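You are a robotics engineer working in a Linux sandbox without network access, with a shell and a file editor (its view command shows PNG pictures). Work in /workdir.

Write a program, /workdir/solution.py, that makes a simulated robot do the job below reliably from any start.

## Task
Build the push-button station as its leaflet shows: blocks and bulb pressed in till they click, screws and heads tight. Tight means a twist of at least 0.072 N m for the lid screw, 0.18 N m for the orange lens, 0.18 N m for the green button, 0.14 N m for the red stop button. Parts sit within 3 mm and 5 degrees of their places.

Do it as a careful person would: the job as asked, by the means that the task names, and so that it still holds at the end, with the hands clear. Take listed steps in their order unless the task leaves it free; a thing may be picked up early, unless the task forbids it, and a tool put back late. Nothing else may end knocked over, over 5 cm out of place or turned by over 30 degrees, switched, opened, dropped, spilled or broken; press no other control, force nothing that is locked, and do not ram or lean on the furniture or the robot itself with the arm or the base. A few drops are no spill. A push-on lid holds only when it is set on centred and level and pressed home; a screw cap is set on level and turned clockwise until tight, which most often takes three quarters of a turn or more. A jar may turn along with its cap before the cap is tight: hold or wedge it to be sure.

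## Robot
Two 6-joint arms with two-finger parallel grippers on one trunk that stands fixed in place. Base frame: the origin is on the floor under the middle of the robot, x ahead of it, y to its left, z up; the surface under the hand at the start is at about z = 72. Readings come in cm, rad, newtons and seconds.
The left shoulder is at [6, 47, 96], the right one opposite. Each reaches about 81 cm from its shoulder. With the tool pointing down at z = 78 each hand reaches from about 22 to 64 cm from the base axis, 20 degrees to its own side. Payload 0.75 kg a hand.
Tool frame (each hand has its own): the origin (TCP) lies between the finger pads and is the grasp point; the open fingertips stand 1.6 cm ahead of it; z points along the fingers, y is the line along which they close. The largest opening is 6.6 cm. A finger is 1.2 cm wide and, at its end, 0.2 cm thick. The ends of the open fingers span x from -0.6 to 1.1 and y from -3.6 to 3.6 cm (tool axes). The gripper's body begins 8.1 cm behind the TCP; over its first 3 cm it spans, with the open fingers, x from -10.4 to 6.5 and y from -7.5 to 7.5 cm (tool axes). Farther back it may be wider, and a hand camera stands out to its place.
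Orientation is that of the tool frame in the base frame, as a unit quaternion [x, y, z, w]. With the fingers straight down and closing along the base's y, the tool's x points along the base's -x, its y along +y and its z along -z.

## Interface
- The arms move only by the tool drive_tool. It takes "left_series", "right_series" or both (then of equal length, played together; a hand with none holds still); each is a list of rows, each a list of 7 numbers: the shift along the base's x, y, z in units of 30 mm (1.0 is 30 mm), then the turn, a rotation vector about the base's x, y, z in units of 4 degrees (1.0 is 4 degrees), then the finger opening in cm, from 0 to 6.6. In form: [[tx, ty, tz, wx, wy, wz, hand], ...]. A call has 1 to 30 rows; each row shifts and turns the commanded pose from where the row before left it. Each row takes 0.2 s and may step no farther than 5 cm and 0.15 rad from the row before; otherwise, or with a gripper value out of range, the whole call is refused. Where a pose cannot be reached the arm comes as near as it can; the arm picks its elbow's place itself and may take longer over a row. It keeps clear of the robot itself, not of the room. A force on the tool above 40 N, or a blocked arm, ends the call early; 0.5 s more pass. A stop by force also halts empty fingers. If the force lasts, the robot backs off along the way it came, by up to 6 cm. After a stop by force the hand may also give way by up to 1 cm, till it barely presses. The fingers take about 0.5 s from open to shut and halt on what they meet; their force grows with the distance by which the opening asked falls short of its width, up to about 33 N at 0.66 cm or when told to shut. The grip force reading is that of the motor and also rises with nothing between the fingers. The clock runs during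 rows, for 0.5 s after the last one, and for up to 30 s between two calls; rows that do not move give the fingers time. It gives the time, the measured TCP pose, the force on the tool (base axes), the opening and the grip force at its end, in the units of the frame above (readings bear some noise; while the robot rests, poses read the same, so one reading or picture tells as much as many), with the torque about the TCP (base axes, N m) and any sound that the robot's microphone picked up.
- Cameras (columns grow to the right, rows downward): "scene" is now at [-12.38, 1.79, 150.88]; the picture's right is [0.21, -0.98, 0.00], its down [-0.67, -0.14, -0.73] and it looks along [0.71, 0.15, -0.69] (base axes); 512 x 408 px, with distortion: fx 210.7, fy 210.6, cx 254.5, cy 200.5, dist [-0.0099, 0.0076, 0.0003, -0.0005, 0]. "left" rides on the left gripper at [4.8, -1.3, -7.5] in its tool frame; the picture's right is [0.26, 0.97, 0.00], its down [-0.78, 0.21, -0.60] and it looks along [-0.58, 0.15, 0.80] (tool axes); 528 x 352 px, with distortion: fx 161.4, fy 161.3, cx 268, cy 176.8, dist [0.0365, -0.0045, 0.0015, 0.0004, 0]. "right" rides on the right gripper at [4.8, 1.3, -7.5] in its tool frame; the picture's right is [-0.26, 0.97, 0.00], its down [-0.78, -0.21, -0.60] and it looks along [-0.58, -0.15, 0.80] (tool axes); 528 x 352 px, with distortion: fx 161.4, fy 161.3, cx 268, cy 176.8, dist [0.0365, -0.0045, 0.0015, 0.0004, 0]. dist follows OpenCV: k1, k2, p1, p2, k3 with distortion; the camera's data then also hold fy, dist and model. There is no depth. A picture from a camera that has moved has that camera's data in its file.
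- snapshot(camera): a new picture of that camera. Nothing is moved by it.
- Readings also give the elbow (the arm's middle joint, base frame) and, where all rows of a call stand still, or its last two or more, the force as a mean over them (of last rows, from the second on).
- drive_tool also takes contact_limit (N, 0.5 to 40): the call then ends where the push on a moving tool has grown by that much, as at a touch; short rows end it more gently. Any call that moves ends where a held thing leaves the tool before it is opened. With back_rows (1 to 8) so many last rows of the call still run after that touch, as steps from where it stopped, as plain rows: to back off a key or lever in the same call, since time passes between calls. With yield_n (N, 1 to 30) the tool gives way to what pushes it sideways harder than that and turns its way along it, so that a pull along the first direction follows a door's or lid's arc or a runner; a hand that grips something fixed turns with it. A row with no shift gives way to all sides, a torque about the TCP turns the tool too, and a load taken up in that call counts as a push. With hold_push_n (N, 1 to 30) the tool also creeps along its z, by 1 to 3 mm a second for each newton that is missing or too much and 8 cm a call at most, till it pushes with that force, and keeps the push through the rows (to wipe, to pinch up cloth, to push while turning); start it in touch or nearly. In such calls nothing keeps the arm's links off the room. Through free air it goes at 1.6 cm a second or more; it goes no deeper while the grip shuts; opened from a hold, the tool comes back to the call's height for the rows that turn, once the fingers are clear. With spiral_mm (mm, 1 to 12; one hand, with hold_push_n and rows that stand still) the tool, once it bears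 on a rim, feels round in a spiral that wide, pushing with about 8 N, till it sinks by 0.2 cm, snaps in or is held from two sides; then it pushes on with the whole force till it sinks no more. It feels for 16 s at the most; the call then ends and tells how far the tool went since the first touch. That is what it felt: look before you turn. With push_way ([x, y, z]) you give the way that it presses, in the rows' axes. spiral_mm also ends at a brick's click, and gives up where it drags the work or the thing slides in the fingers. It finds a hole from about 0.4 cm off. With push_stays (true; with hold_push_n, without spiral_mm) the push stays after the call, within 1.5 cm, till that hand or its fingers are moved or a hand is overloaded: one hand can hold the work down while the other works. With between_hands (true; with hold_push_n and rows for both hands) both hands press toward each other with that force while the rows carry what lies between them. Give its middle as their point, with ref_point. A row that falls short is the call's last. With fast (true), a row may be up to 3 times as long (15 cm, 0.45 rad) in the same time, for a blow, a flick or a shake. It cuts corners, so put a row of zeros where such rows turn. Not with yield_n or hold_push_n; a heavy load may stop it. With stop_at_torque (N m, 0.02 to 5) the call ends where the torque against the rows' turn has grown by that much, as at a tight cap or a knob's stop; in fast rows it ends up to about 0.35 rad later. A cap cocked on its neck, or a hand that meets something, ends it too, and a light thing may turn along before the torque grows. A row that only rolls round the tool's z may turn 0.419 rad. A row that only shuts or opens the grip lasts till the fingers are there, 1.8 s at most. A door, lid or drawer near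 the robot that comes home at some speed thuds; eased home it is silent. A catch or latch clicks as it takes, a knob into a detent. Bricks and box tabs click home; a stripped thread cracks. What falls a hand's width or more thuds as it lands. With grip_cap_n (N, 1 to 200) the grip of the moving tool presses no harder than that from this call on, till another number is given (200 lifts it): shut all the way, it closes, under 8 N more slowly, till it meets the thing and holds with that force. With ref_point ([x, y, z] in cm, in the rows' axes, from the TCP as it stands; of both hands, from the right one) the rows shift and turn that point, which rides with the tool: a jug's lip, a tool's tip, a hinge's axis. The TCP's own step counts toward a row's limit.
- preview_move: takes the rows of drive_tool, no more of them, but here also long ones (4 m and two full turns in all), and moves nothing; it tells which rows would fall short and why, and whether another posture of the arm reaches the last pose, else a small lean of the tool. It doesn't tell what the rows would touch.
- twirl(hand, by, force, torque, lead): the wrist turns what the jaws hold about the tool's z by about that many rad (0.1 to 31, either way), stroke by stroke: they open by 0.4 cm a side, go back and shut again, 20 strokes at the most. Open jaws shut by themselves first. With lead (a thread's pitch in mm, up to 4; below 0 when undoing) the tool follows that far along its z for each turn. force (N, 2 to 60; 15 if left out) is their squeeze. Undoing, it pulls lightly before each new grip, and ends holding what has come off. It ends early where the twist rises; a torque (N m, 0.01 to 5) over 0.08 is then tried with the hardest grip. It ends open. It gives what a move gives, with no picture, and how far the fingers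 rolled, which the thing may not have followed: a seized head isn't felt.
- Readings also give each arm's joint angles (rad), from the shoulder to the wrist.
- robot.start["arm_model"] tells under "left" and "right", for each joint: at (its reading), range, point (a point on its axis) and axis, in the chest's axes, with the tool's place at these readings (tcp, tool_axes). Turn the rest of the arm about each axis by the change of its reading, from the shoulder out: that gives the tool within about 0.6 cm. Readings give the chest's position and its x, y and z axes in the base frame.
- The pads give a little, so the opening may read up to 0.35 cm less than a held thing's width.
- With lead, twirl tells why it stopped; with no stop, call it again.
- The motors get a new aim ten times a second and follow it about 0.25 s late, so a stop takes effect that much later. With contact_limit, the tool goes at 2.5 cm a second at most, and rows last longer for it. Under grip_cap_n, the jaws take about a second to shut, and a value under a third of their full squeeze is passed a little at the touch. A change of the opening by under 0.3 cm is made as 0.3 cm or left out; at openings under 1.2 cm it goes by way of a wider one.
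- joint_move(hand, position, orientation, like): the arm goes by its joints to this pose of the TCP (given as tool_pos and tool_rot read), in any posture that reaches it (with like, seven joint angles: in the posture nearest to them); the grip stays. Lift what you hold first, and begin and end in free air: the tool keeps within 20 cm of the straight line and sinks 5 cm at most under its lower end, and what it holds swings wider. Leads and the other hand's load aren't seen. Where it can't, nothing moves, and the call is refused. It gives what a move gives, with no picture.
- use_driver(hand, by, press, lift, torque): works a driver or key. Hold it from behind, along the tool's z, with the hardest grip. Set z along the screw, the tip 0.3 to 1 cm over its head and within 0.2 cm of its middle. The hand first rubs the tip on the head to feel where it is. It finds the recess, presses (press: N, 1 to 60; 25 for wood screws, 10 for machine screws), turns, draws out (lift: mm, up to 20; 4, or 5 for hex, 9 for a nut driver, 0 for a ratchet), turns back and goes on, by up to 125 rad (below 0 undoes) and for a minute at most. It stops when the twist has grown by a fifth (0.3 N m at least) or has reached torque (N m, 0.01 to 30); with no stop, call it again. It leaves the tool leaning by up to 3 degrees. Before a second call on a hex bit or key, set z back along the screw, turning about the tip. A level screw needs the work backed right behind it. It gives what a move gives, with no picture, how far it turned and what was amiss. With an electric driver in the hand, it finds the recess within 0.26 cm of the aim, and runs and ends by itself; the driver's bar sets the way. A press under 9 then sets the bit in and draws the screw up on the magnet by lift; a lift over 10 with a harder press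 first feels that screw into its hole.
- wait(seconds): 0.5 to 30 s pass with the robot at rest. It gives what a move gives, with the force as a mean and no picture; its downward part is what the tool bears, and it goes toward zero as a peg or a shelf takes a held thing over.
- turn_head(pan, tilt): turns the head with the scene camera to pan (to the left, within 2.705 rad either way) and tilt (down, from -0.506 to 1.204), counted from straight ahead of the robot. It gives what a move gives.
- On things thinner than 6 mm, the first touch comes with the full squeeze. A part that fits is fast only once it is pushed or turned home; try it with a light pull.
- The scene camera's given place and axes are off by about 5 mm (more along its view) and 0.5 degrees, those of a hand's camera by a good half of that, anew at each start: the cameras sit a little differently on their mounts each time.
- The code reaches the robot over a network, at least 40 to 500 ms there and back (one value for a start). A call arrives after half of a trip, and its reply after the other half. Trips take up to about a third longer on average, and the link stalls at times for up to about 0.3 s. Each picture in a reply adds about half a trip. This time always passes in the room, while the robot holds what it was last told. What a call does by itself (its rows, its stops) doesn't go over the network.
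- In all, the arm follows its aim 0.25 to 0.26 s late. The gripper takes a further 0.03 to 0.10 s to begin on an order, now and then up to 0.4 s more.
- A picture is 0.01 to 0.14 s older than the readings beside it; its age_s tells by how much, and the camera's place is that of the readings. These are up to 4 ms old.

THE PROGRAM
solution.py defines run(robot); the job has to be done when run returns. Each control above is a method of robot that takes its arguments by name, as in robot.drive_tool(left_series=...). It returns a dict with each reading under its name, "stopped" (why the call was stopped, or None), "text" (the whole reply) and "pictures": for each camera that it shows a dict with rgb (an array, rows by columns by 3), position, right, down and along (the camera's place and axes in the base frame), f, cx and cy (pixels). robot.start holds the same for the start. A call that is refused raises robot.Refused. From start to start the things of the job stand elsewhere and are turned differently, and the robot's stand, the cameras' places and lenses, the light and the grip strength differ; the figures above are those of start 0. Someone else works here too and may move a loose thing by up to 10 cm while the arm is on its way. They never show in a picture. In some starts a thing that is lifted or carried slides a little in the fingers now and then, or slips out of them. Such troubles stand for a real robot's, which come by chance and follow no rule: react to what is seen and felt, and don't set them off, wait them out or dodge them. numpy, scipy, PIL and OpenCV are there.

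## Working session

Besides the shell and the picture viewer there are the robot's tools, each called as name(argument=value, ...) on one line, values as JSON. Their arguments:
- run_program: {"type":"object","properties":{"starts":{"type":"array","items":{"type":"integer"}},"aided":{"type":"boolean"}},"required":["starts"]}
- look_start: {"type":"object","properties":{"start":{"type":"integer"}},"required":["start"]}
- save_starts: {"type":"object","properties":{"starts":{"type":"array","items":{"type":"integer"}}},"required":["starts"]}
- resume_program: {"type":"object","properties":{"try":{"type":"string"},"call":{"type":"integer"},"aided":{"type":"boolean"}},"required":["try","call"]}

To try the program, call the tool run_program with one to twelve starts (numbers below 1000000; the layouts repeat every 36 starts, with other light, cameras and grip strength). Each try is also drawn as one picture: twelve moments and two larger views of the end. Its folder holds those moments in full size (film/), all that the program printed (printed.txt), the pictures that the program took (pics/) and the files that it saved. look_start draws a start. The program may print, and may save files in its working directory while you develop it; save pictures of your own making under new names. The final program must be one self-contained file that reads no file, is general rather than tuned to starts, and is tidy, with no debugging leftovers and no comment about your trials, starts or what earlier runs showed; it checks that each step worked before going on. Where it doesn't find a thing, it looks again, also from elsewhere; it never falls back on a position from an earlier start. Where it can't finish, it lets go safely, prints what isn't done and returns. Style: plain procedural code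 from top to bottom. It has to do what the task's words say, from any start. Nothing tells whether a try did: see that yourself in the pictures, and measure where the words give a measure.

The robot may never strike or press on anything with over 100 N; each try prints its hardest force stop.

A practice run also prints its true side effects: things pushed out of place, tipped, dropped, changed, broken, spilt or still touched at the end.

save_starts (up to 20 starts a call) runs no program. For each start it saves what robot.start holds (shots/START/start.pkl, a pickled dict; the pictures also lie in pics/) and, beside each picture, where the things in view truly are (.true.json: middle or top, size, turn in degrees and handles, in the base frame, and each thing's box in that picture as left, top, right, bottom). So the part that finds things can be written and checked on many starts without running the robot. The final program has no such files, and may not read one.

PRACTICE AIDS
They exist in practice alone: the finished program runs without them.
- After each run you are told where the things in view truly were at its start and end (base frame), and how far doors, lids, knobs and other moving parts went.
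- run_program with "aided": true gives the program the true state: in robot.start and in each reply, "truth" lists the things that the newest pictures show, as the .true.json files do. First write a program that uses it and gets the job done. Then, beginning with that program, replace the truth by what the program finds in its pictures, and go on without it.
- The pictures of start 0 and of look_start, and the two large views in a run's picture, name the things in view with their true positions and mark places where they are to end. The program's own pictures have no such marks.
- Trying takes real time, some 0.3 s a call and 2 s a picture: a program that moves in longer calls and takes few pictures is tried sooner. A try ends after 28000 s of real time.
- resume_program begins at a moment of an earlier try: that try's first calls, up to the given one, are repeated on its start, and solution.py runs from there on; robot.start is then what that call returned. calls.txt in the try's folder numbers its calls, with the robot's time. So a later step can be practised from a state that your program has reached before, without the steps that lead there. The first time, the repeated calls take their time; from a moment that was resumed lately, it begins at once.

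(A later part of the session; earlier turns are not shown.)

```bash
cd /workdir && cat src/85_fitting.py src/86_tightening.py src/90_run.py && cat dev/k9.py dev/stub.py dev/devrun.py
```

```text
# ---------------------------------------------------------------- fitting parts
# A "place" is a part's pose in the frame of the case.

def spiral(step, count):
    """Offsets that cover a disc evenly, from its middle outward."""
    return [step * k ** 0.5 * np.array([cos(2.4 * k), sin(2.4 * k)]) for k in (0, *range(count - 1))]


def station_in(cell, view):
    """Where the case, with all that is fitted to it, appears in a view, and the share of its edges found."""
    T, others = cell["poses"]["case"], solids_about(cell, ["case", *cell["fitted"]])
    result = fit([view], station_shape(cell), T, near_pose(T, (0.4, 0.4, 0.1), (0.5, 0.5, 2)), (8, 4, 2, 2), others)
    if result[1] < 0.6:
        starts = [T @ standing(x, y, 0, yaw) for x, y, yaw in product((-0.6, 0.6), (-0.6, 0.6), (-0.1, 0, 0.1))]
        result = best_fit([result] + [fit([view], station_shape(cell), start, near_pose(start, (0.5, 0.5, 0.1), (0.5, 0.5, 3)),
                                          (10, 5, 3, 2), others) for start in starts])
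    debug("station", cell, view, station_shape(cell), result[0], result[1], difference(result[0], T))
    return result[:2]


def sight_station(cell, view):
    seen, found = station_in(cell, view)
    if found < 0.35:
        cell["lost"] = True
        raise Setback("the case is not where it was")
    move_station(cell, seen)
    return seen


def held_pose(arm):
    return tool_pose(arm) @ arm["in hand"]


def feel_round(cell, arm):
    """Lets the held part seek its hole under a light push."""
    drive_loosely(cell, arm, np.zeros(3), 3, hold_push_n=3, spiral_mm=3, push_way=[0, 0, -1])


def correct_depth(arm, excess):
    """A part that touches too high up is farther from the camera than it looked."""
    eye = inverse(tool_pose(arm)) @ camera_at(arm["hand"], arm["errors"], arm["q"])
    along = unit(arm["in hand"][:3, 3] - eye[:3, 3])
    arm["as gripped"] = shift(0.8 * np.clip(excess, -0.15, 0.3) * along) @ arm["in hand"]


def settle(cell, arm, place):
    """Lowers a part that has passed the rim. Returns whether it is seen to be in."""
    goal, proud = cell["poses"]["case"] @ place, PARTS[arm["holds"]]["proud"]
    lower(cell, arm, arm["in hand"][:3, 3], goal[:3, 3] + 0.5 * proud * Z, give=0.4, gently=arm["holds"] in PLATES)
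    felt = difference(held_pose(arm), goal) * np.eye(6)[2]
    view, seen = look_at_hand(cell, arm)
    off = difference(held_pose(arm), sight_station(cell, view) @ place) if seen else felt
    if off[2] < -0.3:
        off = felt
    debug("settled", cell, arm["holds"], off, arm["force"])
    return off[2] < max(proud + 0.25, PARTS[arm["holds"]]["entry"] - 0.4) and hypot(*off[:2]) < 0.5 and hypot(*off[3:5]) < 0.25


def sink_screw(cell, arm, place):
    """Lowers a screw into the lid as far as it goes. Returns whether it is well in."""
    goal = apply(cell["poses"]["case"] @ place, 0.3 * Z)
    height = lower(cell, arm, arm["in hand"][:3, 3], goal, give=0.4, gently=True) + 0.3
    debug("sunk", cell, height, held_pose(arm)[:3, 3] - goal, arm["force"])
    if height > SHANK - 1:
        correct_depth(arm, height - SHANK)
    return height < 2


def set_in(cell, arm, place):
    """Brings the held part over its place and feels its way past the rim."""
    name, clicks = arm["holds"], cell["clicks"]
    entry, proud = PARTS[name]["entry"], PARTS[name]["proud"]
    pivots = name in SCREWS + PLATES
    for count, offset in enumerate(spiral(0.04, 10 if pivots else 5)):
        goal = sight_station(cell, carry(cell, arm, cell["poses"]["case"] @ place, entry + 3)) @ place
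        align(cell, arm, shift((entry + 0.5) * Z) @ goal @ inverse(arm["in hand"]), arm["in hand"][:3, 3], 0.3)
        goal = sight_station(cell, look_at_hand(cell, arm)[0]) @ place
        foot = arm["in hand"][:3, 3]
        align(cell, arm, shift((*offset, entry + 0.2)) @ goal @ inverse(arm["in hand"]), foot, 0.05)
        debug("aligned", cell, name, count, difference(held_pose(arm), goal))
        lower(cell, arm, foot, goal[:3, 3] + max(0.5 * proud, entry - 0.4) * Z, give=0.6 if pivots else 0.3, gently=pivots)
        sunk = entry - difference(held_pose(arm), goal)[2]
        debug("lower", cell, sunk, difference(held_pose(arm), goal), arm["force"])
        if sunk < 0.19:
            correct_depth(arm, -sunk)
            if (count or name == "bulb") and not pivots:
                feel_round(cell, arm)
                sunk = entry - difference(held_pose(arm), goal)[2]
                debug("felt", cell, difference(held_pose(arm), goal), arm["force"])
        if (sunk >= 0.19 and (sink_screw if name in SCREWS else settle)(cell, arm, place)) or cell["clicks"] > clicks:
            return
        lift(cell, arm, entry + 2.5)
    raise Setback(f"the {name} did not go in")


def press_home(cell, arm, name, clicks):
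    """Presses harder and harder till more clicks than these have been heard. Notes a part that has clicked in."""
    aim = arm["aim"]
    for force in range(8, 44, 4):
        if cell["clicks"] == clicks and np.linalg.norm(arm["force"]) < 32:
            send(cell, arm, [aim + bearing(arm, -force * Z)] * 2)
            debug("press", cell, force, apply(tool_pose(arm), TIPS), arm["force"])
    send(cell, arm, [aim])
    if cell["clicks"] > clicks:
        cell["clicked"].append(name)


def press_with_tips(cell, name):
    """Presses a part that is too stiff for a grip home with the fingertips, astride its top."""
    crown, point = PARTS[name]["place"] + (PARTS[name]["corners"].max(0) - 0.55) * Z, TIPS + 0.45 * Z
    arm, clicks = nearest_arm(cell, middle_of(cell, name)), cell["clicks"]
    make_way(cell, arm)
    for _ in range(3):
        spot = apply(cell["poses"]["case"], crown)
        hold = pose(viewpoint(cell, arm, spot, 0, roll=90)[:3, :3]) @ shift(-point)
        travel(cell, arm, shift(spot + 3.5 * Z) @ hold, 3)
        spot = apply(sight_station(cell, photograph(cell, arm)), crown)
        set_fingers(cell, arm, 0.75, 4)
        align(cell, arm, shift(spot + 1.1 * Z) @ hold, point, 0.06)
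        lower(cell, arm, point, spot - 0.5 * Z)
        debug("tips", cell, apply(tool_pose(arm), point) - spot, hold[:3, 2], arm["gap"], arm["force"])
        press_home(cell, arm, name, clicks)
        relax(cell, arm)
        lift(cell, arm, 4)
        if name in cell["clicked"]:
            return
    raise Setback(f"the {name} did not click")


def fit_near_place(cell, views, name, place):
    """The pose, at or about its place in the station, that best fits a part; and the share of its edges found."""
    shape, others, T = PARTS[name]["shape"], solids_about(cell, [name]), cell["poses"]["case"] @ place
    starts = [(start, 0.3, 4) for start in (T, shift(0.3 * Z) @ T, shift(0.6 * Z) @ T, cell["poses"].get(name, T))]
    if name in PLATES:
        slips = [(0, yaw) for yaw in np.radians(range(0, 360, 10))] + [(y, 0) for y in (-0.4, -0.2, 0.2, 0.4)]
        starts += [(T @ standing(0, y, 0.05, yaw), 0.05, (1.5, 1.5, 4)) for y, yaw in slips]
    if name in SCREWS:
        views = views + [steely(view) for view in views]
        starts += [(shift(aside) @ T, 0.2, 3) for aside in product((-0.8, -0.4, 0, 0.4, 0.8), (-0.8, -0.4, 0, 0.4, 0.8), [0.7])]
    fits = [fit(views, shape, start, near_pose(start, *spread), (reach, 3, 2, 2), others)
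            for start, *spread in starts for reach in (3, 6)]
    usual = np.median([length for _, _, length in fits])
    return best_fit([(T, found * min(length / (usual + 1), 1) ** 0.5) for T, found, length in fits])


def measure_fit(cell, arm, name, place):
    """How far a part sits from its place, as seen from three sides; None if it is not seen there."""
    spot = apply(cell["poses"]["case"] @ place, PARTS[name]["corners"].max(0) * Z)
    views = look_from(cell, arm, close_poses(cell, arm, spot, [name]))
    sightings = [station_in(cell, view) for view in views]
    move_station(cell, best_fit(sightings)[0])
    case = cell["poses"]["case"]
    for view, (seen, _) in zip(views, sightings):
        view["camera"] = case @ inverse(seen) @ view["camera"]
    T, found = fit_near_place(cell, views, name, place)
    debug("check", cell, views[0], PARTS[name]["shape"], T, name, found, difference(inverse(case) @ T, place), dump=views)
    cell["poses"][name] = T
    return difference(inverse(case) @ T, place) if found > (0.3 if name in SNAPS + SCREWS else 0.45) else None


def close_enough(name, off, proud):
    """Whether a part that is off by so much sits well. A plate whose corner rides on a rib would turn with its head."""
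    part = PARTS[name]
    top, corner = (off[:3] + np.cross(off[3:], point) for point in (part["corners"].max(0) * Z, (-2.3, 1.53, 0)))
    return (hypot(*top[:2]) < 0.3 and -0.17 < off[2] < proud + 0.15 and hypot(*off[3:5]) < 0.02 + 0.2 / part["radius"]
            and (part["turns"] == ROUND or abs(off[5]) < radians(4)) and (name not in PLATES or corner[2] < 0.17))


def sits_well(cell, arm, name, place, proud):
    """Whether a part is seen in its place, standing at most so much proud. In doubt the other hand looks too."""
    offs = (measure_fit(cell, viewer, name, place) for viewer in (arm, other_arm(cell, arm)))
    return any(off is not None and close_enough(name, off, proud) for off in offs)


def fetch(cell, name, goals):
    """Gets a located part into a hand in a grip that suits one of the goals. Returns the arm and that goal."""
    for _ in range(6):
        move = plan(cell, name, goals)
        if move is None:
            drag_free(cell, name)
        else:
            debug("PLAN", cell, name, move["arm"]["hand"], move["final"], move["width"], (move["from"] @ move["grip"])[:3, 2], "rough" if move["to"] is None else (move["to"] @ move["grip"])[:3, 2])
            pick(cell, name, move)
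            if move["final"]:
                return move["arm"], move["to"]
            if move["to"] is None:
                lay_aside(cell, move["arm"])
            else:
                put_down(cell, move["arm"], move["to"])
        locate(cell, name)
    raise Setback(f"no good grip on the {name} was found")


def install(cell, name):
    """Brings a part to its place in the station, and checks that it sits there. What has clicked in is not pulled out again."""
    locate(cell, name)
    part, case = PARTS[name], cell["poses"]["case"]
    place = shift(part["place"])
    if name not in cell["clicked"] or np.linalg.norm(middle_of(cell, name) - apply(case @ place, part["middle"])) > 1:
        above = shift((1.4 if name in SCREWS else 0.5 * part["proud"]) * Z)
        arm, goal = fetch(cell, name, [case @ place @ above])
        place, clicks = inverse(case) @ goal @ inverse(above), cell["clicks"]
        set_in(cell, arm, place)
        if name in SNAPS:
            press_home(cell, arm, name, clicks)
        let_go(cell, arm)
        if not sits_well(cell, arm, name, place, part["proud"]):
            raise Setback(f"the {name} does not sit in its place")
        if name in SNAPS and name not in cell["clicked"]:
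            press_with_tips(cell, name)
    cell["fitted"][name] = place
    for inside in SNAPS if name == "lid" else []:
        cell["fitted"].pop(inside, None), cell["poses"].pop(inside, None)
        cell["done"].append(inside)


def secure(cell, name):
    """Fits a part unless it is seen to sit in its place already."""
    place = cell["fitted"].get(name)
    if place is None or not sits_well(cell, cell["arms"]["right"], name, place, PARTS[name]["proud"]):
        cell["fitted"].pop(name, None)
        install(cell, name)


def put_aside(cell, name):
    """Takes a located part to a free spot of the bench, upright if it can stand."""
    goals = [T for T, _ in resting_places(cell, relief(cell, [name]), PARTS[name])]
    put_down(cell, *fetch(cell, name, [T for T in goals if T[2, 2] > 0.9] or goals))
# ---------------------------------------------------------------- turning with the fingers

def upright_tool(arm, case, name, height, roll, point):
    """The pose of an upright tool, rolled by an angle, that has one of its points at a height over a part's place."""
    spot = apply(case, PARTS[name]["place"] + height * Z)
    return pointing(arm["hand"], spot, 0) @ pose(rot_z(roll)) @ shift(-point)


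def turn_wrist(cell, arm, steps, torque, point=np.zeros(3)):
    """Turns the tool clockwise about one of its points. Returns after how many rad the twist rose to a torque, if at all."""
    command, start = forward(arm["hand"], arm["aim"]), arm["q"][5]
    aims = [joints_for(arm["hand"], command @ pose(rot_z(angle), point) @ shift(-point)) for angle in np.cumsum(steps)]
    stop = drive(cell, arm, aims, stop_at_torque=torque)
    return abs(arm["q"][5] - start) if stop and "torque" in stop else np.inf


def twist_head(cell, arm, name, steps, offset, torque):
    """Grips a head from above, its axis offset from the wrist's along the pads, and turns it. Returns as turn_wrist."""
    _, height, width = THREADS[name]
    hold = name, height + FINGER_TIP, -sum(steps) / 2, offset * X
    travel(cell, arm, shift(3 * Z) @ upright_tool(arm, cell["poses"]["case"], *hold), width + 1.2)
    T = upright_tool(arm, sight_station(cell, photograph(cell, arm)), *hold)
    align(cell, arm, shift(0.4 * Z) @ T, TIPS, 0.07)
    lower(cell, arm, TIPS, apply(T, TIPS), give=0.3)
    grip(cell, arm)
    debug("gripped", cell, apply(inverse(T) @ tool_pose(arm), TIPS) - TIPS, arm["force"], arm["gap"])
    turned = turn_wrist(cell, arm, steps, torque) if abs(arm["gap"] - width) < 0.3 else np.inf
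    debug("turned", cell, name, torque, turned, arm["moment"][2], arm["force"], arm["gap"], spy=arm)
    relax(cell, arm)
    release(cell, arm, width + 1.2)
    lift(cell, arm, 3.2)
    return turned


def run_down(cell, name):
    """Turns a screw in with the fingers, till it is seen to be down or they can do no more."""
    arm = cell["arms"]["right"]
    make_way(cell, arm)
    for strokes in (5, 3):
        for _ in range(strokes):
            twist_head(cell, arm, name, [0.2] * 28, 0.1, 0.2)
        off = measure_fit(cell, arm, name, cell["fitted"][name])
        if off is not None and off[2] < 0.15:
            return


def tighten(cell, name):
    """Runs a head down and then twists it well past what is asked, till a new grip meets that twist at once."""
    arm, needed = cell["arms"]["right"], HEADS[name][0]
    make_way(cell, arm)
    for _ in range(12):
        if twist_head(cell, arm, name, [0.2] * 28, 0.1, 0.8 * needed) < np.inf:
            if any(twist_head(cell, arm, name, [0.1] * 16, 0.25, 1.25 * needed) < 0.8 for _ in range(2)):
                break
    else:
        raise Setback(f"the {name} did not get tight")
    if not sits_well(cell, arm, name, cell["fitted"][name], 0.1):
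        raise Setback(f"the {name} is not screwed right down")


def take_off(cell, name):
    """Unscrews a head and puts it aside."""
    arm = cell["arms"]["right"]
    make_way(cell, arm)
    for _ in range(4):
        if twist_head(cell, arm, name, [-0.2] * 28, 0.1, 0.45) < np.inf:
            raise Setback(f"the {name} has seized")
    del cell["fitted"][name]
    locate(cell, name)
    put_aside(cell, name)


def mount_head(cell, name, plate):
    """Screws a head on over its plate. If the plate has slipped aside by then, the head comes off again."""
    if name not in cell["fitted"]:
        secure(cell, plate)
    secure(cell, name)
    tighten(cell, name)
    off = measure_fit(cell, cell["arms"]["right"], plate, cell["fitted"][plate])
    if off is not None and (abs(off[5]) > radians(8) or abs(off[1] + np.cross(off[3:], (-2.33, 0, 0.84))[1]) > 0.2):
        take_off(cell, name)
        raise Setback(f"the {plate} has slipped under the {name}")
# ---------------------------------------------------------------- the job

def list_steps():
    """The steps of the job in the leaflet's order, each as its wording, its action and the action's arguments."""
    steps = [(f"fit the {name}", install, name) for name in SNAPS + ["lid"]]
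    steps += [("clear the case's way", clear_route), ("pull the case near", slide_case, "corner"),
              ("slide the case to the right", slide_case, "berth")]
    steps += [(f"set the {screw} in", install, screw) for screw in SCREWS]
    steps += [(f"turn the {screw} in", run_down, screw) for screw in SCREWS]
    steps += [("tighten the screws", drive_screws), ("put the screwdriver back", put_driver_back)]
    steps += [(f"fit the {plate}", install, plate) for plate in PLATES]
    steps += [(f"screw the {head} on tight", mount_head, head, plate) for head, plate in zip(HEADS, PLATES)]
    return steps + [("slide the case to the middle", slide_case, "corner"), ("push the case back", slide_case, "home")]


def free_hands(cell):
    """Lays aside what the hands hold and lifts them clear. What a hand has lost is first looked for beneath it."""
    for arm in sorted(cell["arms"].values(), key=lambda arm: bool(arm["holds"])):
        name = arm["holds"]
        if name and arm["gap"] > 0.2:
            drive_loosely(cell, arm, 0.8 * Z, 6)
            make_way(cell, arm)
            look_at_hand(cell, arm)
            (lay_driver_down if name == "screwdriver" and "driver's rest" in cell else lay_aside)(cell, arm)
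            continue
        if name:
            spot, arm["holds"] = apply(held_pose(arm), PARTS[name]["middle"]), None
            cell["leads"][name] = [np.r_[spot[:2], height_at(relief(cell)["fine"], spot) + PARTS[name]["lying height"]]]
        if tool_pose(arm)[2, 3] < BOARD_TOP + 15:
            set_fingers(cell, arm, max(arm["opening"], arm["gap"] + 1), 3)
            drive_loosely(cell, arm, 0.8 * Z, 8)


def attempt(cell, action, *arguments, tries=6):
    """Does something, beginning it anew after a setback. Returns whether it worked."""
    for count in range(tries):
        for arm in cell["arms"].values():
            arm["shunned"] = [*arm["shunned"], tool_pose(arm)] if count else []
        try:
            if count:
                free_hands(cell)
            if count > 1 or cell["lost"]:
                search(cell, survey(cell))
                cell["lost"] = False
            action(cell, *arguments)
            return True
        except (Setback, cell["robot"].Refused, ValueError, LookupError, cv2.error) as trouble:
            print(f"Setback: {trouble}")
            debug("SETBACK", cell, trouble)
    return False


def stand_clear(cell):
    free_hands(cell)
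    for arm in cell["arms"].values():
        park(cell, arm)


def new_cell(robot):
    cell = {"robot": robot, "arms": {hand: new_arm(hand) for hand in SIDE}, "poses": {}, "fitted": {}, "done": [],
            "leads": {}, "clicks": 0, "clicked": [], "lanes": [], "lost": True}
    take_readings(cell, robot.start)
    return cell


def run(robot):
    cell, steps = new_cell(robot), list_steps()
    while steps and attempt(cell, *steps[0][1:]):
        steps.pop(0)
    if len(steps) > 2 and "route" in cell and attempt(cell, free_hands):
        if all(attempt(cell, *step[1:]) for step in steps[-2:]):
            del steps[-2:]
    attempt(cell, stand_clear)
    for step in steps:
        print(f"Not done: {step[0]}")
from p1 import *
ims=[]
def ld(run,n,tag='hand'):
    v,T=pickle.load(open(f'/workdir/runs/{run}/dbg/{n:04d}_{tag}.pkl','rb')); v['tone']=light_of(v['rgb']); return v,inverse(v['tool'])@T
v,G=ld('062_start105',823); head=shift(3.8*Z)
for n in (828,844,856,868,878,894,906,918):
    v,H=ld('062_start105',n); sv=steely(v); tool=v['tool']; res=[]
    for angle in np.linspace(-0.7,0.3,17):
        start=nudge(G@head,np.r_[0,0,0,0,angle,0])
        prior=lambda T: difference(inverse(tool)@T@head,start)/(0.01,0.01,0.01,0.03,0.06,0.01)
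        T,found,length=fit([sv],detail(SCREW,0,1.2),tool@start@inverse(head),prior,(3,2,2))
        res.append((T,found*min(length/13,1),found,length,difference(inverse(tool)@T,G)[4]))
    print(n,'used %.2f'%difference(H,G)[4],' '.join('%.2f:%.2f/%.0f'%(r[4],r[2],r[3]) for r in res if r[2]>0.45))
    ims.append(draw(v,[(SCREW,best_fit(res)[0])],sc=6,crop=(apply(tool@H,2*Z),30)))
grid(ims,4)
import sys; sys.path.insert(0,'/workdir/dev')
from devrun import *
def run(robot): whole(robot,tries=5)
"dev harness: logs calls, keeps views"
import base
from base import *
T0=os.times().elapsed
class Spy:
    def __init__(s,robot,n=0): s._r=robot; s.Refused=robot.Refused; s.start=robot.start; s.truth={}; s.f=open('trace.txt','w'); s.n=n; s.clock=0; s.note(robot.start); s.last=robot.start
    def note(s,r):
        for t in r.get('truth',[]): s.truth[t['name']+(str(round(t['centre'][1])) if t['name']=='lid screw' else '')]=t
        s.clock=r.get('clock',s.clock)
    def __getattr__(s,name):
        def call(**kw):
            s.n+=1
            try: r=getattr(s._r,name)(**kw)
            except s.Refused as e: s.log('REFUSED',name,e); raise
            s.note(r); s.last=r
            notes=[l for l in r['text'].split('\n') if l and not l.startswith(('clock','left_','right_','chest','head pan','left joints','right joints','taken','truth'))]
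            if notes or r.get('stopped'): s.log('NOTE',name,r.get('stopped'),notes)
            return r
        return call
    def log(s,*a): print(f'[{s.n} {s.clock:.0f}s]',*[round(float(x),3) if isinstance(x,(float,np.floating)) else x for x in a],file=s.f,flush=True)
def slim(v): return {k:x for k,x in v.items() if k not in('tone','tints','open')}
def debug(tag,cell,*a,dump=None,spy=None):
    r=cell['robot']
    if tag=='SETBACK' and not isinstance(a[0],(Setback,r.Refused)):
        import traceback; a=('CRASH',traceback.format_exc().replace('\n',' | '))
    if spy and 'truth' in r.start:
        r.snapshot(camera=spy['hand']); spot=cell['poses'][a[0]][:3,3]
        a=(*a,[(t['centre'][2],t['yaw']-r.truth['station case']['yaw']) for t in r.last['truth'] if np.linalg.norm((t['centre']-spot)[:2])<2.5 and t['name'][-4:]==a[0][-4:]])
    if a and isinstance(a[0],dict) and 'rgb' in a[0]:
        os.makedirs('dbg',exist_ok=True); v,sh,T=a[:3]; a=a[3:]
        px=project(v,apply(T,sh['edges'][:,:3]))[0].clip(0,(528,352)); c=(px.min(0)+px.max(0))/2; h=int(np.ptp(px,axis=0).max()/2+14)
        im=draw(v,[(sh,T)],sc=max(1,round(200/h)),crop=(c,h)); im=cv2.resize(im,(360,360),interpolation=cv2.INTER_AREA)
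        cv2.putText(im,f'{r.n} {tag}',(4,14),0,0.5,(0,255,255),1); cv2.imwrite(f'dbg/{r.n:04d}_{tag}.png',im)
        pickle.dump((slim(v),T),open(f'dbg/{r.n:04d}_{tag}.pkl','wb'))
    if dump: os.makedirs('dbg',exist_ok=True); pickle.dump(([slim(v) for v in dump],{k:v for k,v in cell.items() if k!='robot'},a,r.truth),open(f'dbg/{r.n:04d}_{tag}_all.pkl','wb'))
    r.log(tag,*a)
base.debug=debug
def checkpoint(cell,tag=''):
    r=cell['robot']; os.makedirs('ck',exist_ok=True); pickle.dump({k:v for k,v in cell.items() if k!='robot'},open(f'ck/{r.n}.pkl','wb')); r.log('CHECKPOINT',tag,'cpu %.0f real %.0f'%(time.process_time(),os.times().elapsed-T0))
base.checkpoint=checkpoint
def begin(robot,ck=None):
    if robot.start['clock']>0:
        start=os.getcwd().split('_')[-1]; best=None
        for f in sorted(glob.glob(f'/workdir/runs/*_{start}/ck/*.pkl')):
            run=os.path.dirname(os.path.dirname(f)); n=int(os.path.basename(f)[:-4])
            if not os.path.exists(run+'/calls.txt'): continue
            t=[float(l.split()[1]) for l in open(run+'/calls.txt') if l.split()[0]==str(n)]
            if t and (best is None or abs(t[0]-robot.start['clock'])<=best[0]): best=(abs(t[0]-robot.start['clock']),f,n)
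        cell=pickle.load(open(best[1],'rb')); cell['robot']=Spy(robot,best[2]); cell['robot'].log('RESUMED',best); return cell
    return new_cell(Spy(robot))
def whole(robot,steps=None,upto=None,tries=3,step=None,goon=None):
    cell=begin(robot)
    if step is not None: cell['step']=step
    steps=steps or list_steps(); cell.setdefault('step',0); base.print=lambda *a:None
    while cell['step']<len(steps[:upto]):
        w,*a=steps[cell['step']]; checkpoint(cell,w)
        if not attempt(cell,*a,tries=tries): 
            print('FAILED',w); debug('FAILED',cell,w)
            later=[k for k,s in enumerate(steps) if s[0]==goon and k>cell['step']]
            if not later: break
            attempt(cell,free_hands); cell['step']=later[0]-1
        cell['step']+=1
    attempt(cell,stand_clear,tries=2); checkpoint(cell,'end'); return cell
def start_no(): return int(os.getcwd().split('start')[-1].split('_')[0])
def inject(names,share=0.5):
    "opens the fingers part way through the first travel with each of these parts"
    names=list(names); real=base.travel
    def travel(cell,arm,T,opening=None):
        if arm['holds'] in names:
            names.remove(arm['holds']); S=tool_pose(arm); real(cell,arm,nudge(S,share*difference(T,S)))
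            gap=arm['gap']; set_fingers(cell,arm,gap+1.5,3); set_fingers(cell,arm,0,3); debug('INJECTED',cell,arm['holds'],held_pose(arm)[:3,3])
            raise Setback('injected drop')
        real(cell,arm,T,opening)
    base.travel=travel
def midway(robot,lost=True):
    "a resume between checkpoints"
    cell=begin(robot); take_readings(cell,robot.start); cell['lost']=lost
    for arm in cell['arms'].values(): arm.update(aim=arm['q'].copy(),opening=arm['gap'])
    globals()['begin']=lambda r:cell
    return cell
```

```bash
cd /workdir && cat src/40_arm.py src/87_station.py src/88_driver.py
```

```text
# ---------------------------------------------------------------- the arms: readings, errors and fine motion
# An arm's "errors" are the shift (3) and tilt (2) of its base, its joint offsets (6) and its camera's offset (6).

ERROR_SPREAD = np.r_[0.5, 0.5, 0.4, np.radians([0.5, 0.5, 0.8, 0.7, 0.7, 3, 3, 3]), 0.3, 0.3, 0.5, np.radians([0.3] * 3)]
FRICTION = np.array([5.2, 12, 7, 2, 3, 5]) / 1000
SAG = np.array([0, 0.40, 0.52, 0.8, 1.0, 0]) / 1000
STIFFNESS = np.array([43, 250, 227, 78, 60, 10.4])


class Setback(Exception):
    """A step did not work and has to be begun again."""


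def new_arm(hand):
    return {"hand": hand, "errors": np.zeros(17), "play": np.zeros(6), "opening": 6.6, "aim": None,
            "holds": None, "in hand": None, "as gripped": None, "shunned": []}


def base_of(hand, errors):
    return shift(shoulder(hand) + errors[:3]) @ pose(rot([*errors[3:5], 0])) @ shift(-shoulder(hand))


def tool_at(hand, errors, q):
    return base_of(hand, errors) @ forward(hand, q + errors[5:11])


def camera_at(hand, errors, q):
    return tool_at(hand, errors, q) @ nudge(MOUNT[hand], errors[11:17])


def tool_pose(arm, q=None):
    """Where the tool truly is at the joint readings q, or now."""
    return tool_at(arm["hand"], arm["errors"], arm["q"] if q is None else q)


def readings_for(arm, T):
    """The joint readings at which the tool truly is at T."""
    return joints_for(arm["hand"], inverse(base_of(arm["hand"], arm["errors"])) @ T) - arm["errors"][5:11]


def blend(hand, angles, T):
    """Joint angles from two noisy readings of them: the angles themselves and a tool pose."""
    trust = 1 / np.r_[[0.012] * 3, [0.0008] * 3]
    rows = np.vstack([jacobian(hand, angles) * trust[:, None], np.eye(6) / 0.0005])
    return angles + np.linalg.lstsq(rows, np.r_[difference(T, forward(hand, angles)) * trust, np.zeros(6)], rcond=None)[0]


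def take_readings(cell, reply):
    for hand, arm in cell["arms"].items():
        T = pose(Rotation.from_quat(reply[hand + "_tool_rot"]).as_matrix(), reply[hand + "_tool_pos"])
        arm["q"] = blend(hand, np.array(reply[hand + "_joint angles"])[[0, 1, 3, 4, 5, 6]], T)
        arm["gap"] = reply[hand + "_finger_gap"]
        arm["force"] = np.array(reply.get(hand + "_mean force", reply[hand + "_wrist_force"]), float)
        arm["moment"] = np.array(reply[hand + "_moment"], float)
    cell["clicks"] += sum("snap" in line or "click" in line for line in reply["text"].split("\n") if line.startswith("heard"))


def rows_between(hand, start, end):
    """Rows that follow the straight line between two sets of joint angles."""
    roll_only = np.abs(end - start)[:5].max() < 1e-6
    count = 1
    while True:
        poses = [forward(hand, start + (end - start) * k / count) for k in range(count + 1)]
        steps = np.array([difference(b, a) for a, b in zip(poses, poses[1:])])
        excess = max(np.linalg.norm(steps[:, :3], axis=1).max() / 4.0,
                     np.linalg.norm(steps[:, 3:], axis=1).max() / (0.4 if roll_only else 0.145))
        if excess <= 1:
            return np.c_[steps[:, :3] / 3, np.degrees(steps[:, 3:]) / 4].tolist()
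        count = max(count + 1, int(count * excess))


def drive(cell, arm, aims, opening=None, **limits):
    """Sends the motors through the joint aims. Returns why the arm stopped early, or None."""
    hand, rows = arm["hand"], []
    if opening is not None:
        arm["opening"] = float(np.clip(opening, 0, 6.6))
    for aim in aims:
        rows += [row + [arm["opening"]] for row in rows_between(hand, arm["aim"], aim)]
        arm["aim"] = aim
    for first in range(0, len(rows), 30):
        reply = cell["robot"].drive_tool(**{hand + "_series": rows[first:first + 30]}, **limits)
        take_readings(cell, reply)
        stop = reply["stopped"] or ("out of reach" if "out of reach" in reply["text"] else None)
        if stop:
            arm["aim"] = arm["q"]
            return stop
    return None


def drive_loosely(cell, arm, way, count, **limits):
    """Shifts the commanded pose several times by a way, and leaves it to the robot how the joints follow."""
    rows = [[*(way / 3).tolist(), 0, 0, 0, arm["opening"]]] * count
    take_readings(cell, cell["robot"].drive_tool(**{arm["hand"] + "_series": rows}, **limits))
    arm["aim"] = arm["q"]


def wrist_flips(q):
    """Whether the wrist is so straight or so far twisted that it may flip over."""
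    return q[4] < 0.12 or abs(q[3]) > 2.5


def sag(hand, q):
    """What has to be added to joint aims to bear the arm's own weight."""
    T, axes, points = arm_chain(hand, q)
    return SAG * (axes * np.cross(apply(T, (0.6, 0, -10.5)) - points, Z)).sum(1)


def synchronise(cell, arm):
    """In free air: gives the motors an aim that is known exactly, where the arm is. A wrist that flips is set right."""
    aim = arm["q"] + sag(arm["hand"], arm["q"])
    if wrist_flips(aim):
        aim = np.r_[aim[:3] - 0.15 * Y, 0, 0.4, 0]
    T = forward(arm["hand"], aim)
    try:
        reply = cell["robot"].joint_move(hand=arm["hand"], position=T[:3, 3].tolist(), like=np.insert(aim, 2, 0).tolist(),
                                         orientation=Rotation.from_matrix(T[:3, :3]).as_quat().tolist())
    except cell["robot"].Refused:
        arm["aim"] = arm["q"] if arm["aim"] is None else arm["aim"]
        return
    take_readings(cell, reply)
    arm["aim"] = arm["q"] if reply["stopped"] else aim


def send(cell, arm, aims, opening=None):
    stop = drive(cell, arm, aims, opening)
    if stop:
        raise Setback(f"the {arm['hand']} arm stopped: {stop}")


def aims_along(arm, path, push):
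    """The joint aims that take an arm through a path of joint readings, against its weight and its friction, as it pushes."""
    aims = []
    for before, q in zip([arm["q"], *path], path):
        arm["play"] = np.clip(arm["play"] + (q - before) / FRICTION, -1, 1)
        aims.append(q + sag(arm["hand"], q) + FRICTION * arm["play"] + bearing(arm, push, q))
    return aims


def follow(cell, arm, path, opening=None, push=np.zeros(3)):
    send(cell, arm, aims_along(arm, path, push), opening)


def glide(cell, arm, T):
    """Takes the tool to T along a straight line, to within some millimetres."""
    start = tool_pose(arm)
    step = difference(T, start)
    count = int(np.linalg.norm(step[:3]) / 1.5 + np.linalg.norm(step[3:]) / 0.14) + 1
    follow(cell, arm, [readings_for(arm, nudge(start, step * (k + 1) / count)) for k in range(count)])


def shift_command(cell, arm, ways, opening=None):
    """Shifts the commanded pose by each of the ways, all counted from where it is now."""
    command = forward(arm["hand"], arm["aim"])
    send(cell, arm, [joints_for(arm["hand"], shift(way) @ command) for way in ways], opening)


def relax(cell, arm):
    """Takes the strain off the arm, so that it does not spring aside as the fingers open."""
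    send(cell, arm, [arm["q"] + sag(arm["hand"], arm["q"])] * 2)
    arm["play"] = np.zeros(6)


def set_fingers(cell, arm, opening, rows=2):
    send(cell, arm, [arm["aim"]] * rows, opening)


def align(cell, arm, T, point, tolerance, up=Z):
    """In free air: comes down onto T again and again, till a point of the tool is over its place.

    Friction and the coarse steps of the motors spoil small corrections. So each try comes the same way,
    from above and from one side, with the same commanded orientation. Returns by how much the point is off.
    """
    hand, q = arm["hand"], readings_for(arm, T)
    if wrist_flips(q) or wrist_flips(readings_for(arm, shift(2.2 * up) @ T)):
        raise Setback(f"the {hand} wrist would flip")
    aside = unit(np.cross(Z, T[:3, 3] - shoulder(hand)))
    rates = np.linalg.solve(jacobian(hand, q), np.c_[np.r_[-up, 0, 0, 0], np.r_[-aside, 0, 0, 0]])
    side = 1 if rates[0, 0] * rates[0, 1] >= 0 else -1
    play = (rates @ (1.5, 0.7 * side) / FRICTION).clip(-1, 1)
    command = forward(hand, q + sag(hand, q) + FRICTION * play)
    ways = [2.0 * up, 2.2 * up + 0.8 * side * aside, 2.2 * up + 0.8 * side * aside] + [k * up for k in (2.0, 1.2, 0.7, 0.3, 0)]
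    for tries in range(10):
        send(cell, arm, [joints_for(hand, shift(way) @ command) for way in ways])
        arm["play"] = play
        miss = apply(tool_pose(arm), point) - apply(T, point)
        if np.linalg.norm(miss - (miss @ up) * up) < tolerance * (1 + tries / 8) and -0.15 < miss @ up < 0.3:
            break
        if miss @ up > 0.3 and arm["force"] @ up > 14:
            raise Setback(f"the {hand} hand has met something on its way down")
        command = shift(-miss * max(1 - 0.2 * tries, 0.5)) @ command
    return miss


def bears(arm):
    return arm["force"][2] > 4


def lower(cell, arm, point, goal, up=Z, give=0.45, gently=False):
    """Comes down till a point of the tool is level with the goal, or till it bears on something.

    Returns how high above the goal it has stayed.
    """
    height, lost = (apply(tool_pose(arm), point) - goal) @ up, 0
    for _ in range(25):
        if height < 0.06 or lost > give or (gently and bears(arm)):
            break
        step = np.clip(0.7 * height, 0.14, 0.2 if gently else 0.25 if lost > 0.15 else 0.45)
        shift_command(cell, arm, [-step * up])
        before, height = height, (apply(tool_pose(arm), point) - goal) @ up
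        lost = max(0, lost + step - 1.3 * (before - height))
    return height


def bearing(arm, force, q=None):
    """What has to be added to the joint aims for the tool to exert a force (N), at the joint readings q or now."""
    return jacobian(arm["hand"], arm["q"] if q is None else q)[:3].T @ force / 100 / STIFFNESS


def photograph(cell, arm):
    hand = arm["hand"]
    view = view_of(cell["robot"].snapshot(camera=hand)["pictures"][hand])
    view.update(hand=hand, gap=arm["gap"], q=blend(hand, arm["q"], view["camera"] @ inverse(MOUNT[hand])))
    return place_view(view, arm["errors"])


def place_view(view, errors):
    """Puts a hand's picture, and the fingers in it, where they truly were."""
    view["tool"] = tool_at(view["hand"], errors, view["q"])
    view["camera"] = camera_at(view["hand"], errors, view["q"])
    view["solids"] = moved(join(fingers(view["gap"]), RAIL), view["tool"])["solids"]
    return view
# ---------------------------------------------------------------- moving the station

HAUL_LEAD = np.array([2.5, 2.5, 0, 0, 0, 0.2])


def lane(start, end, margin):
    """The room that the case sweeps as it slides between two poses."""
    corners = filler((-5.5 - margin, 5.5 + margin), (-11.5 - margin, 11.5 + margin), (-1, 3))["solids"][0][0]
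    return hull(np.vstack([apply(start, corners), apply(end, corners)]))


def within(shape, points):
    return any(((points @ planes[:, :3].T + planes[:, 3]).max(1) < 0).any() for _, planes in shape["solids"])


def in_the_way(cell):
    swept = moved(join(*cell["lanes"]), cell["poses"]["board"])
    return [name for name, T in cell["poses"].items() if name in KIT and name not in cell["fitted"]
            and screw_hole(cell, name, T[:3, 3]) is None and within(swept, apply(T, PARTS[name]["corners"]))]


def plan_route(cell):
    """The case's poses on the board on its way round the screws' holder, to where the right hand can stand upright over it."""
    board = cell["poses"]["board"]
    stops = [shift((-8.3, y, 0)) for y in range(-1, -25, -1)]
    near = [T for T in stops if np.linalg.norm((apply(board @ T, SCREW_SPAN * Y) - shoulder("right"))[:2]) < 53]
    return {"home": inverse(board) @ cell["poses"]["case"], "corner": stops[0], "berth": (near or stops[-1:])[0]}


def clear_route(cell):
    """Puts aside the parts that lie on the case's way."""
    search(cell, survey(cell))
    route = cell["route"] = plan_route(cell)
    cell["lanes"] = [lane(route["corner"], route[end], 2) for end in ("home", "berth")]
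    debug("berth", cell, route["berth"][:3, 3], in_the_way(cell))
    for name in in_the_way(cell):
        locate(cell, name)
        if name in in_the_way(cell):
            put_aside(cell, name)
    cell["lanes"] = []


def haul(cell, arm, goal):
    """Slides what the hand grips in short stretches, first into line with its goal, and keeps it from straying."""
    start, command, lead = tool_pose(arm), np.zeros(6), np.zeros(6)
    way = difference(goal, start) * (HAUL_LEAD > 0)
    axis = max(np.c_[cell["poses"]["board"][:3, :2].T, np.zeros((2, 3))], key=lambda axis: abs(axis @ way))
    for left in [*np.linspace(axis @ way, 0, int(abs(axis @ way) / 1.5) + 2)[1:], 0, 0, 0]:
        wanted = way - left * axis
        before, command = command, wanted + lead
        follow(cell, arm, [readings_for(arm, nudge(start, step)) for step in np.linspace(before, command, 5)[1:]], push=4 * Z)
        miss = difference(nudge(start, wanted), tool_pose(arm))
        lead = np.clip(lead + 0.7 * miss, -HAUL_LEAD, HAUL_LEAD)
        debug("slide", cell, left, miss, lead, arm["force"], tool_pose(arm)[2, 3] - goal[2, 3])
        if left == 0 and hypot(*miss[:2]) < 0.5:
            return


def slide_case(cell, stop):
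    """Takes the case by one end and slides it to a stop of its route."""
    start, goal, grips = cell["poses"]["case"], cell["poses"]["board"] @ cell["route"][stop], grips_of(STATION)
    way = difference(goal, start)
    if hypot(*way[:2]) < 1.5 and abs(way[5]) < radians(6):
        return
    path = np.array([nudge(start, share * way) for share in np.linspace(0, 1, 5)])
    room = relief(cell, ["case", *cell["fitted"]])
    outward = np.where(grips[0][:, 1, 3] * grips[0][:, 1, 2] < -1, grips[2], np.inf)
    costs = np.array([holding_costs(arm, room, path, grips).mean(0) + outward for arm in cell["arms"].values()])
    if not np.isfinite(costs.min()):
        raise Setback("the case is out of reach")
    hand, best = np.unravel_index(costs.argmin(), costs.shape)
    arm, hold = list(cell["arms"].values())[hand], grips[0][best]
    make_way(cell, arm)
    travel(cell, arm, start @ hold @ shift(-7 * Z), 6.6)
    start = sight_station(cell, photograph(cell, arm))
    T = start @ hold
    align(cell, arm, T @ shift(-5 * Z), TIPS, 0.1, -T[:3, 2])
    lower(cell, arm, TIPS, apply(T, TIPS), -T[:3, 2], 0.8)
    grip(cell, arm)
    debug("casegrip", cell, arm["hand"], costs.min(), arm["gap"], T[:3, 2], difference(tool_pose(arm), T))
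    if abs(arm["gap"] - 5.8) > 0.35 or tool_pose(arm)[2, 3] > T[2, 3] + 0.7:
        raise Setback("the case was not gripped")
    hold = inverse(start) @ tool_pose(arm)
    haul(cell, arm, goal @ hold)
    relax(cell, arm)
    T = tool_pose(arm)
    move_station(cell, T @ inverse(hold))
    set_fingers(cell, arm, 6.6, 3)
    shift_command(cell, arm, [-k * T[:3, 2] for k in range(1, 8)])
    view, board = photograph(cell, arm), cell["poses"]["board"]
    starts, others = [shift(k * unit(way[:3])) @ board for k in (0, 0.5, 1)], solids_about(cell, ["board"])
    fits = [fit([view], BOARD, T, lying_near(T, 0.5, 1), (6, 3, 2), others) for T in starts]
    cell["poses"]["board"] = levelled(best_fit(fits)[0], BOARD_TOP)
    off = difference(sight_station(cell, view), goal)
    debug("slid", cell, off, difference(cell["poses"]["board"], board))
    if hypot(*off[:2]) > 1.8 or abs(off[5]) > radians(8):
        raise Setback("the case did not slide to its place")
# ---------------------------------------------------------------- the screwdriver

def pivot(turn):
    """A turn about the spot between the pads, in the tool's frame."""
    return pose(rot(turn), PADS) @ shift(-PADS)


def turn_between(a, b):
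    """The least turn that takes one direction to another."""
    return unit(np.cross(a, b) + 1e-9 * Y) * acos(np.clip(unit(a) @ unit(b), -1, 1))


def swing_driver(cell, arm, way):
    """Stands the screwdriver on its point and swings the hand round the handle, till it points a given way in the fingers."""
    for count in range(6):
        point = arm["in hand"][:3, 3]
        turn = turn_between(way, point)
        debug("slant", cell, turn, arm["in hand"][:3, 2], point, arm["gap"])
        if np.linalg.norm(turn) < (0.06 if count == 0 else 0.008 * count + 0.015):
            return
        swings = np.array([pivot(part) for part in np.linspace(0, turn + 0.03 * unit(turn), int(np.linalg.norm(turn) / 0.05) + 4)])
        arcs = np.array([standing(*spot, yaw) @ inverse(arm["in hand"]) @ swings
                         for spot in free_spots(cell, relief(cell), 2) for yaw in np.radians(range(0, 360, 15))])
        start = arcs[posture_cost(readings_for(arm, arcs)).sum(1).argmin(), 0]
        travel(cell, arm, shift(4 * Z) @ start)
        align(cell, arm, shift(Z) @ start, point, 0.3)
        lower(cell, arm, point, apply(start, point) - Z)
        debug("stood", cell, apply(tool_pose(arm), point) - apply(start, point), apply(start, point), arm["force"])
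        start = tool_pose(arm)
        drive(cell, arm, [arm["aim"]] * 2, grip_cap_n=12)
        follow(cell, arm, readings_for(arm, start @ swings), push=-8 * Z)
        drive(cell, arm, [arm["aim"]] * 2, grip_cap_n=200)
        debug("swung", cell, arm["force"], difference(tool_pose(arm), start @ swings[-1]))
        swung = turn_between(point, apply(inverse(tool_pose(arm)) @ start, point))
        guesses = [pivot(share * swung) @ arm["in hand"] for share in (1, 0.75, 0.5, 0.25, 0)]
        arm["as gripped"] = arm["in hand"] = guesses[0]
        lift(cell, arm, 4)
        look_at_hand(cell, arm, guesses[1:])
    raise Setback("the screwdriver did not turn in the fingers")


def take_driver(cell):
    """Picks the screwdriver up at a slant, with the fingers toward its point."""
    name, grips, arm = "screwdriver", grips_of(DRIVER), cell["arms"]["right"]
    if "driver's rest" in cell:
        put_driver_back(cell)
    else:
        locate(cell, name)
    poses = np.array(alike(DRIVER, cell["poses"][name]))
    slants = np.array([turn_between(Z, inverse(G)[:3, 3])[1] for G in grips[0]])
    costs = holding_costs(arm, relief(cell, [name]), poses, grips) + np.where(slants > 0, slants, np.inf)
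    if not np.isfinite(costs.min()):
        raise Setback("the screwdriver is out of reach")
    start, best = np.unravel_index(costs.argmin(), costs.shape)
    debug("drivergrip", cell, costs.min(), slants[best])
    cell.setdefault("driver's rest", (poses[start], inverse(grips[0][best])[:3, 3]))
    pick(cell, name, {"arm": arm, "from": poses[start], "grip": grips[0][best], "width": grips[1][best]})
    return arm


def set_on(cell, arm, T, point, force):
    """Brings a point of the tool onto its place at T by the shoulder alone, so that it cannot stray, and presses it down."""
    _, axes, points = arm_chain(arm["hand"], readings_for(arm, T))
    rise = np.cross(apply(T, point) - points[1], axes[1])
    miss = align(cell, arm, shift(0.7 * unit(rise)) @ T, point, 0.05, unit(rise))
    dip = np.eye(6)[1] * ((1.3 + miss @ unit(rise)) / np.linalg.norm(rise) + FRICTION[1] * (1 - arm["play"][1]))
    send(cell, arm, np.linspace(arm["aim"], arm["aim"] + dip, 7)[1:])
    debug("seton", cell, apply(tool_pose(arm), point) - apply(T, point), arm["force"], point, miss - (miss @ unit(rise)) * unit(rise))
    send(cell, arm, [arm["aim"] + bearing(arm, -k * force * Z) for k in (0.5, 1)])
    debug("pressed", cell, apply(tool_pose(arm), point) - apply(T, point), arm["force"])


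def sight_point(cell, arm, case):
    """Where the screwdriver's point is in the hand that holds it near the case. Only the other hand can see it well."""
    viewer, T, views = other_arm(cell, arm), held_pose(arm), []
    for swing, roll in ((-28, 110), (-24, -70), (-8, -95)):
        travel(cell, viewer, viewpoint(cell, viewer, T[:3, 3] - 10 * Z, 14, 50, swing, roll), 6.6)
        view = photograph(cell, viewer)
        seen, found = station_in(cell, view)
        if found > 0.35:
            views.append({**view, "camera": case @ inverse(seen) @ view["camera"]})
    park(cell, viewer)
    if len(views) < 2:
        return arm["in hand"][:3, 3]
    starts = [shift((x, y, 0)) @ T for x, y in product((-0.25, 0, 0.25), repeat=2)]
    seen, found, _ = best_fit([fit(views, detail(SCREWDRIVER, 0, 13), T, near_pose(T, 0.2, 1), (4, 3, 2, 2)) for T in starts])
    debug("point", cell, views[0], detail(SCREWDRIVER, 0, 13), seen, found, difference(seen, T), T, dump=views)
    return apply(inverse(tool_pose(arm)), (seen if found > 0.4 else T)[:3, 3])


def twist_screw(cell, arm, name, offset):
    """Sets the screwdriver on a screw and turns it. Returns whether it has twice met a twist well past what is asked."""
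    swing_driver(cell, arm, Z)
    hold, needed = (name, SCREW_LENGTH + 0.25, -2.8), THREADS[name][0]
    travel(cell, arm, shift(3 * Z) @ upright_tool(arm, cell["poses"]["case"], *hold, arm["in hand"][:3, 3]))
    view, held = look_at_hand(cell, arm)
    if not held or arm["in hand"][2, 3] < 15.8:
        raise Setback("the screwdriver has slid in the fingers")
    case = sight_station(cell, view)
    point = sight_point(cell, arm, case)
    T = shift((*offset, 0)) @ upright_tool(arm, case, *hold, point)
    set_on(cell, arm, T, point, 8)
    turned = turn_wrist(cell, arm, [0.14] * 35, 1.5 * needed, point)
    debug("turned", cell, name, 1.5 * needed, turned, arm["moment"][2], arm["force"], apply(tool_pose(arm), point) - apply(T, point), spy=arm)
    if turned < np.inf:
        send(cell, arm, [arm["q"] + sag(arm["hand"], arm["q"]) + bearing(arm, -16 * Z)] * 2)
        debug("again", cell, apply(tool_pose(arm), point) - apply(T, point), arm["force"], arm["moment"][2])
        turned = turn_wrist(cell, arm, [0.07] * 10, 1.8 * needed, point)
        debug("confirm", cell, name, 1.8 * needed, turned, arm["moment"][2], arm["force"], apply(tool_pose(arm), point) - apply(T, point), spy=arm)
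    glide(cell, arm, shift(3 * Z) @ tool_pose(arm))
    return turned < np.inf


def drive_screw(cell, arm, name):
    """Feels round for a screw's recess, till the screw is tight."""
    if not any(twist_screw(cell, arm, name, offset) for offset in spiral(0.06, 24)):
        raise Setback(f"the {name} did not get tight")


def lay_driver_down(cell, arm):
    rest, way = cell["driver's rest"]
    swing_driver(cell, arm, way)
    put_down(cell, arm, rest)


def drive_screws(cell):
    arm = take_driver(cell)
    for name in SCREWS:
        drive_screw(cell, arm, name)
    lay_driver_down(cell, arm)
    for name in SCREWS:
        if not sits_well(cell, arm, name, cell["fitted"][name], 0.05):
            raise Setback(f"the {name} is not screwed right down")


def put_driver_back(cell):
    """Sees to it that the screwdriver lies as it lay."""
    name, rest = "screwdriver", cell["driver's rest"][0]
    for _ in range(3):
        locate(cell, name)
        if np.linalg.norm(middle_of(cell, name) - apply(rest, DRIVER["middle"])) < 3 and cell["poses"][name][:3, 2] @ rest[:3, 2] > 0.95:
            return
        put_down(cell, *fetch(cell, name, [rest]))
    raise Setback("the screwdriver did not stay in its place")
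```

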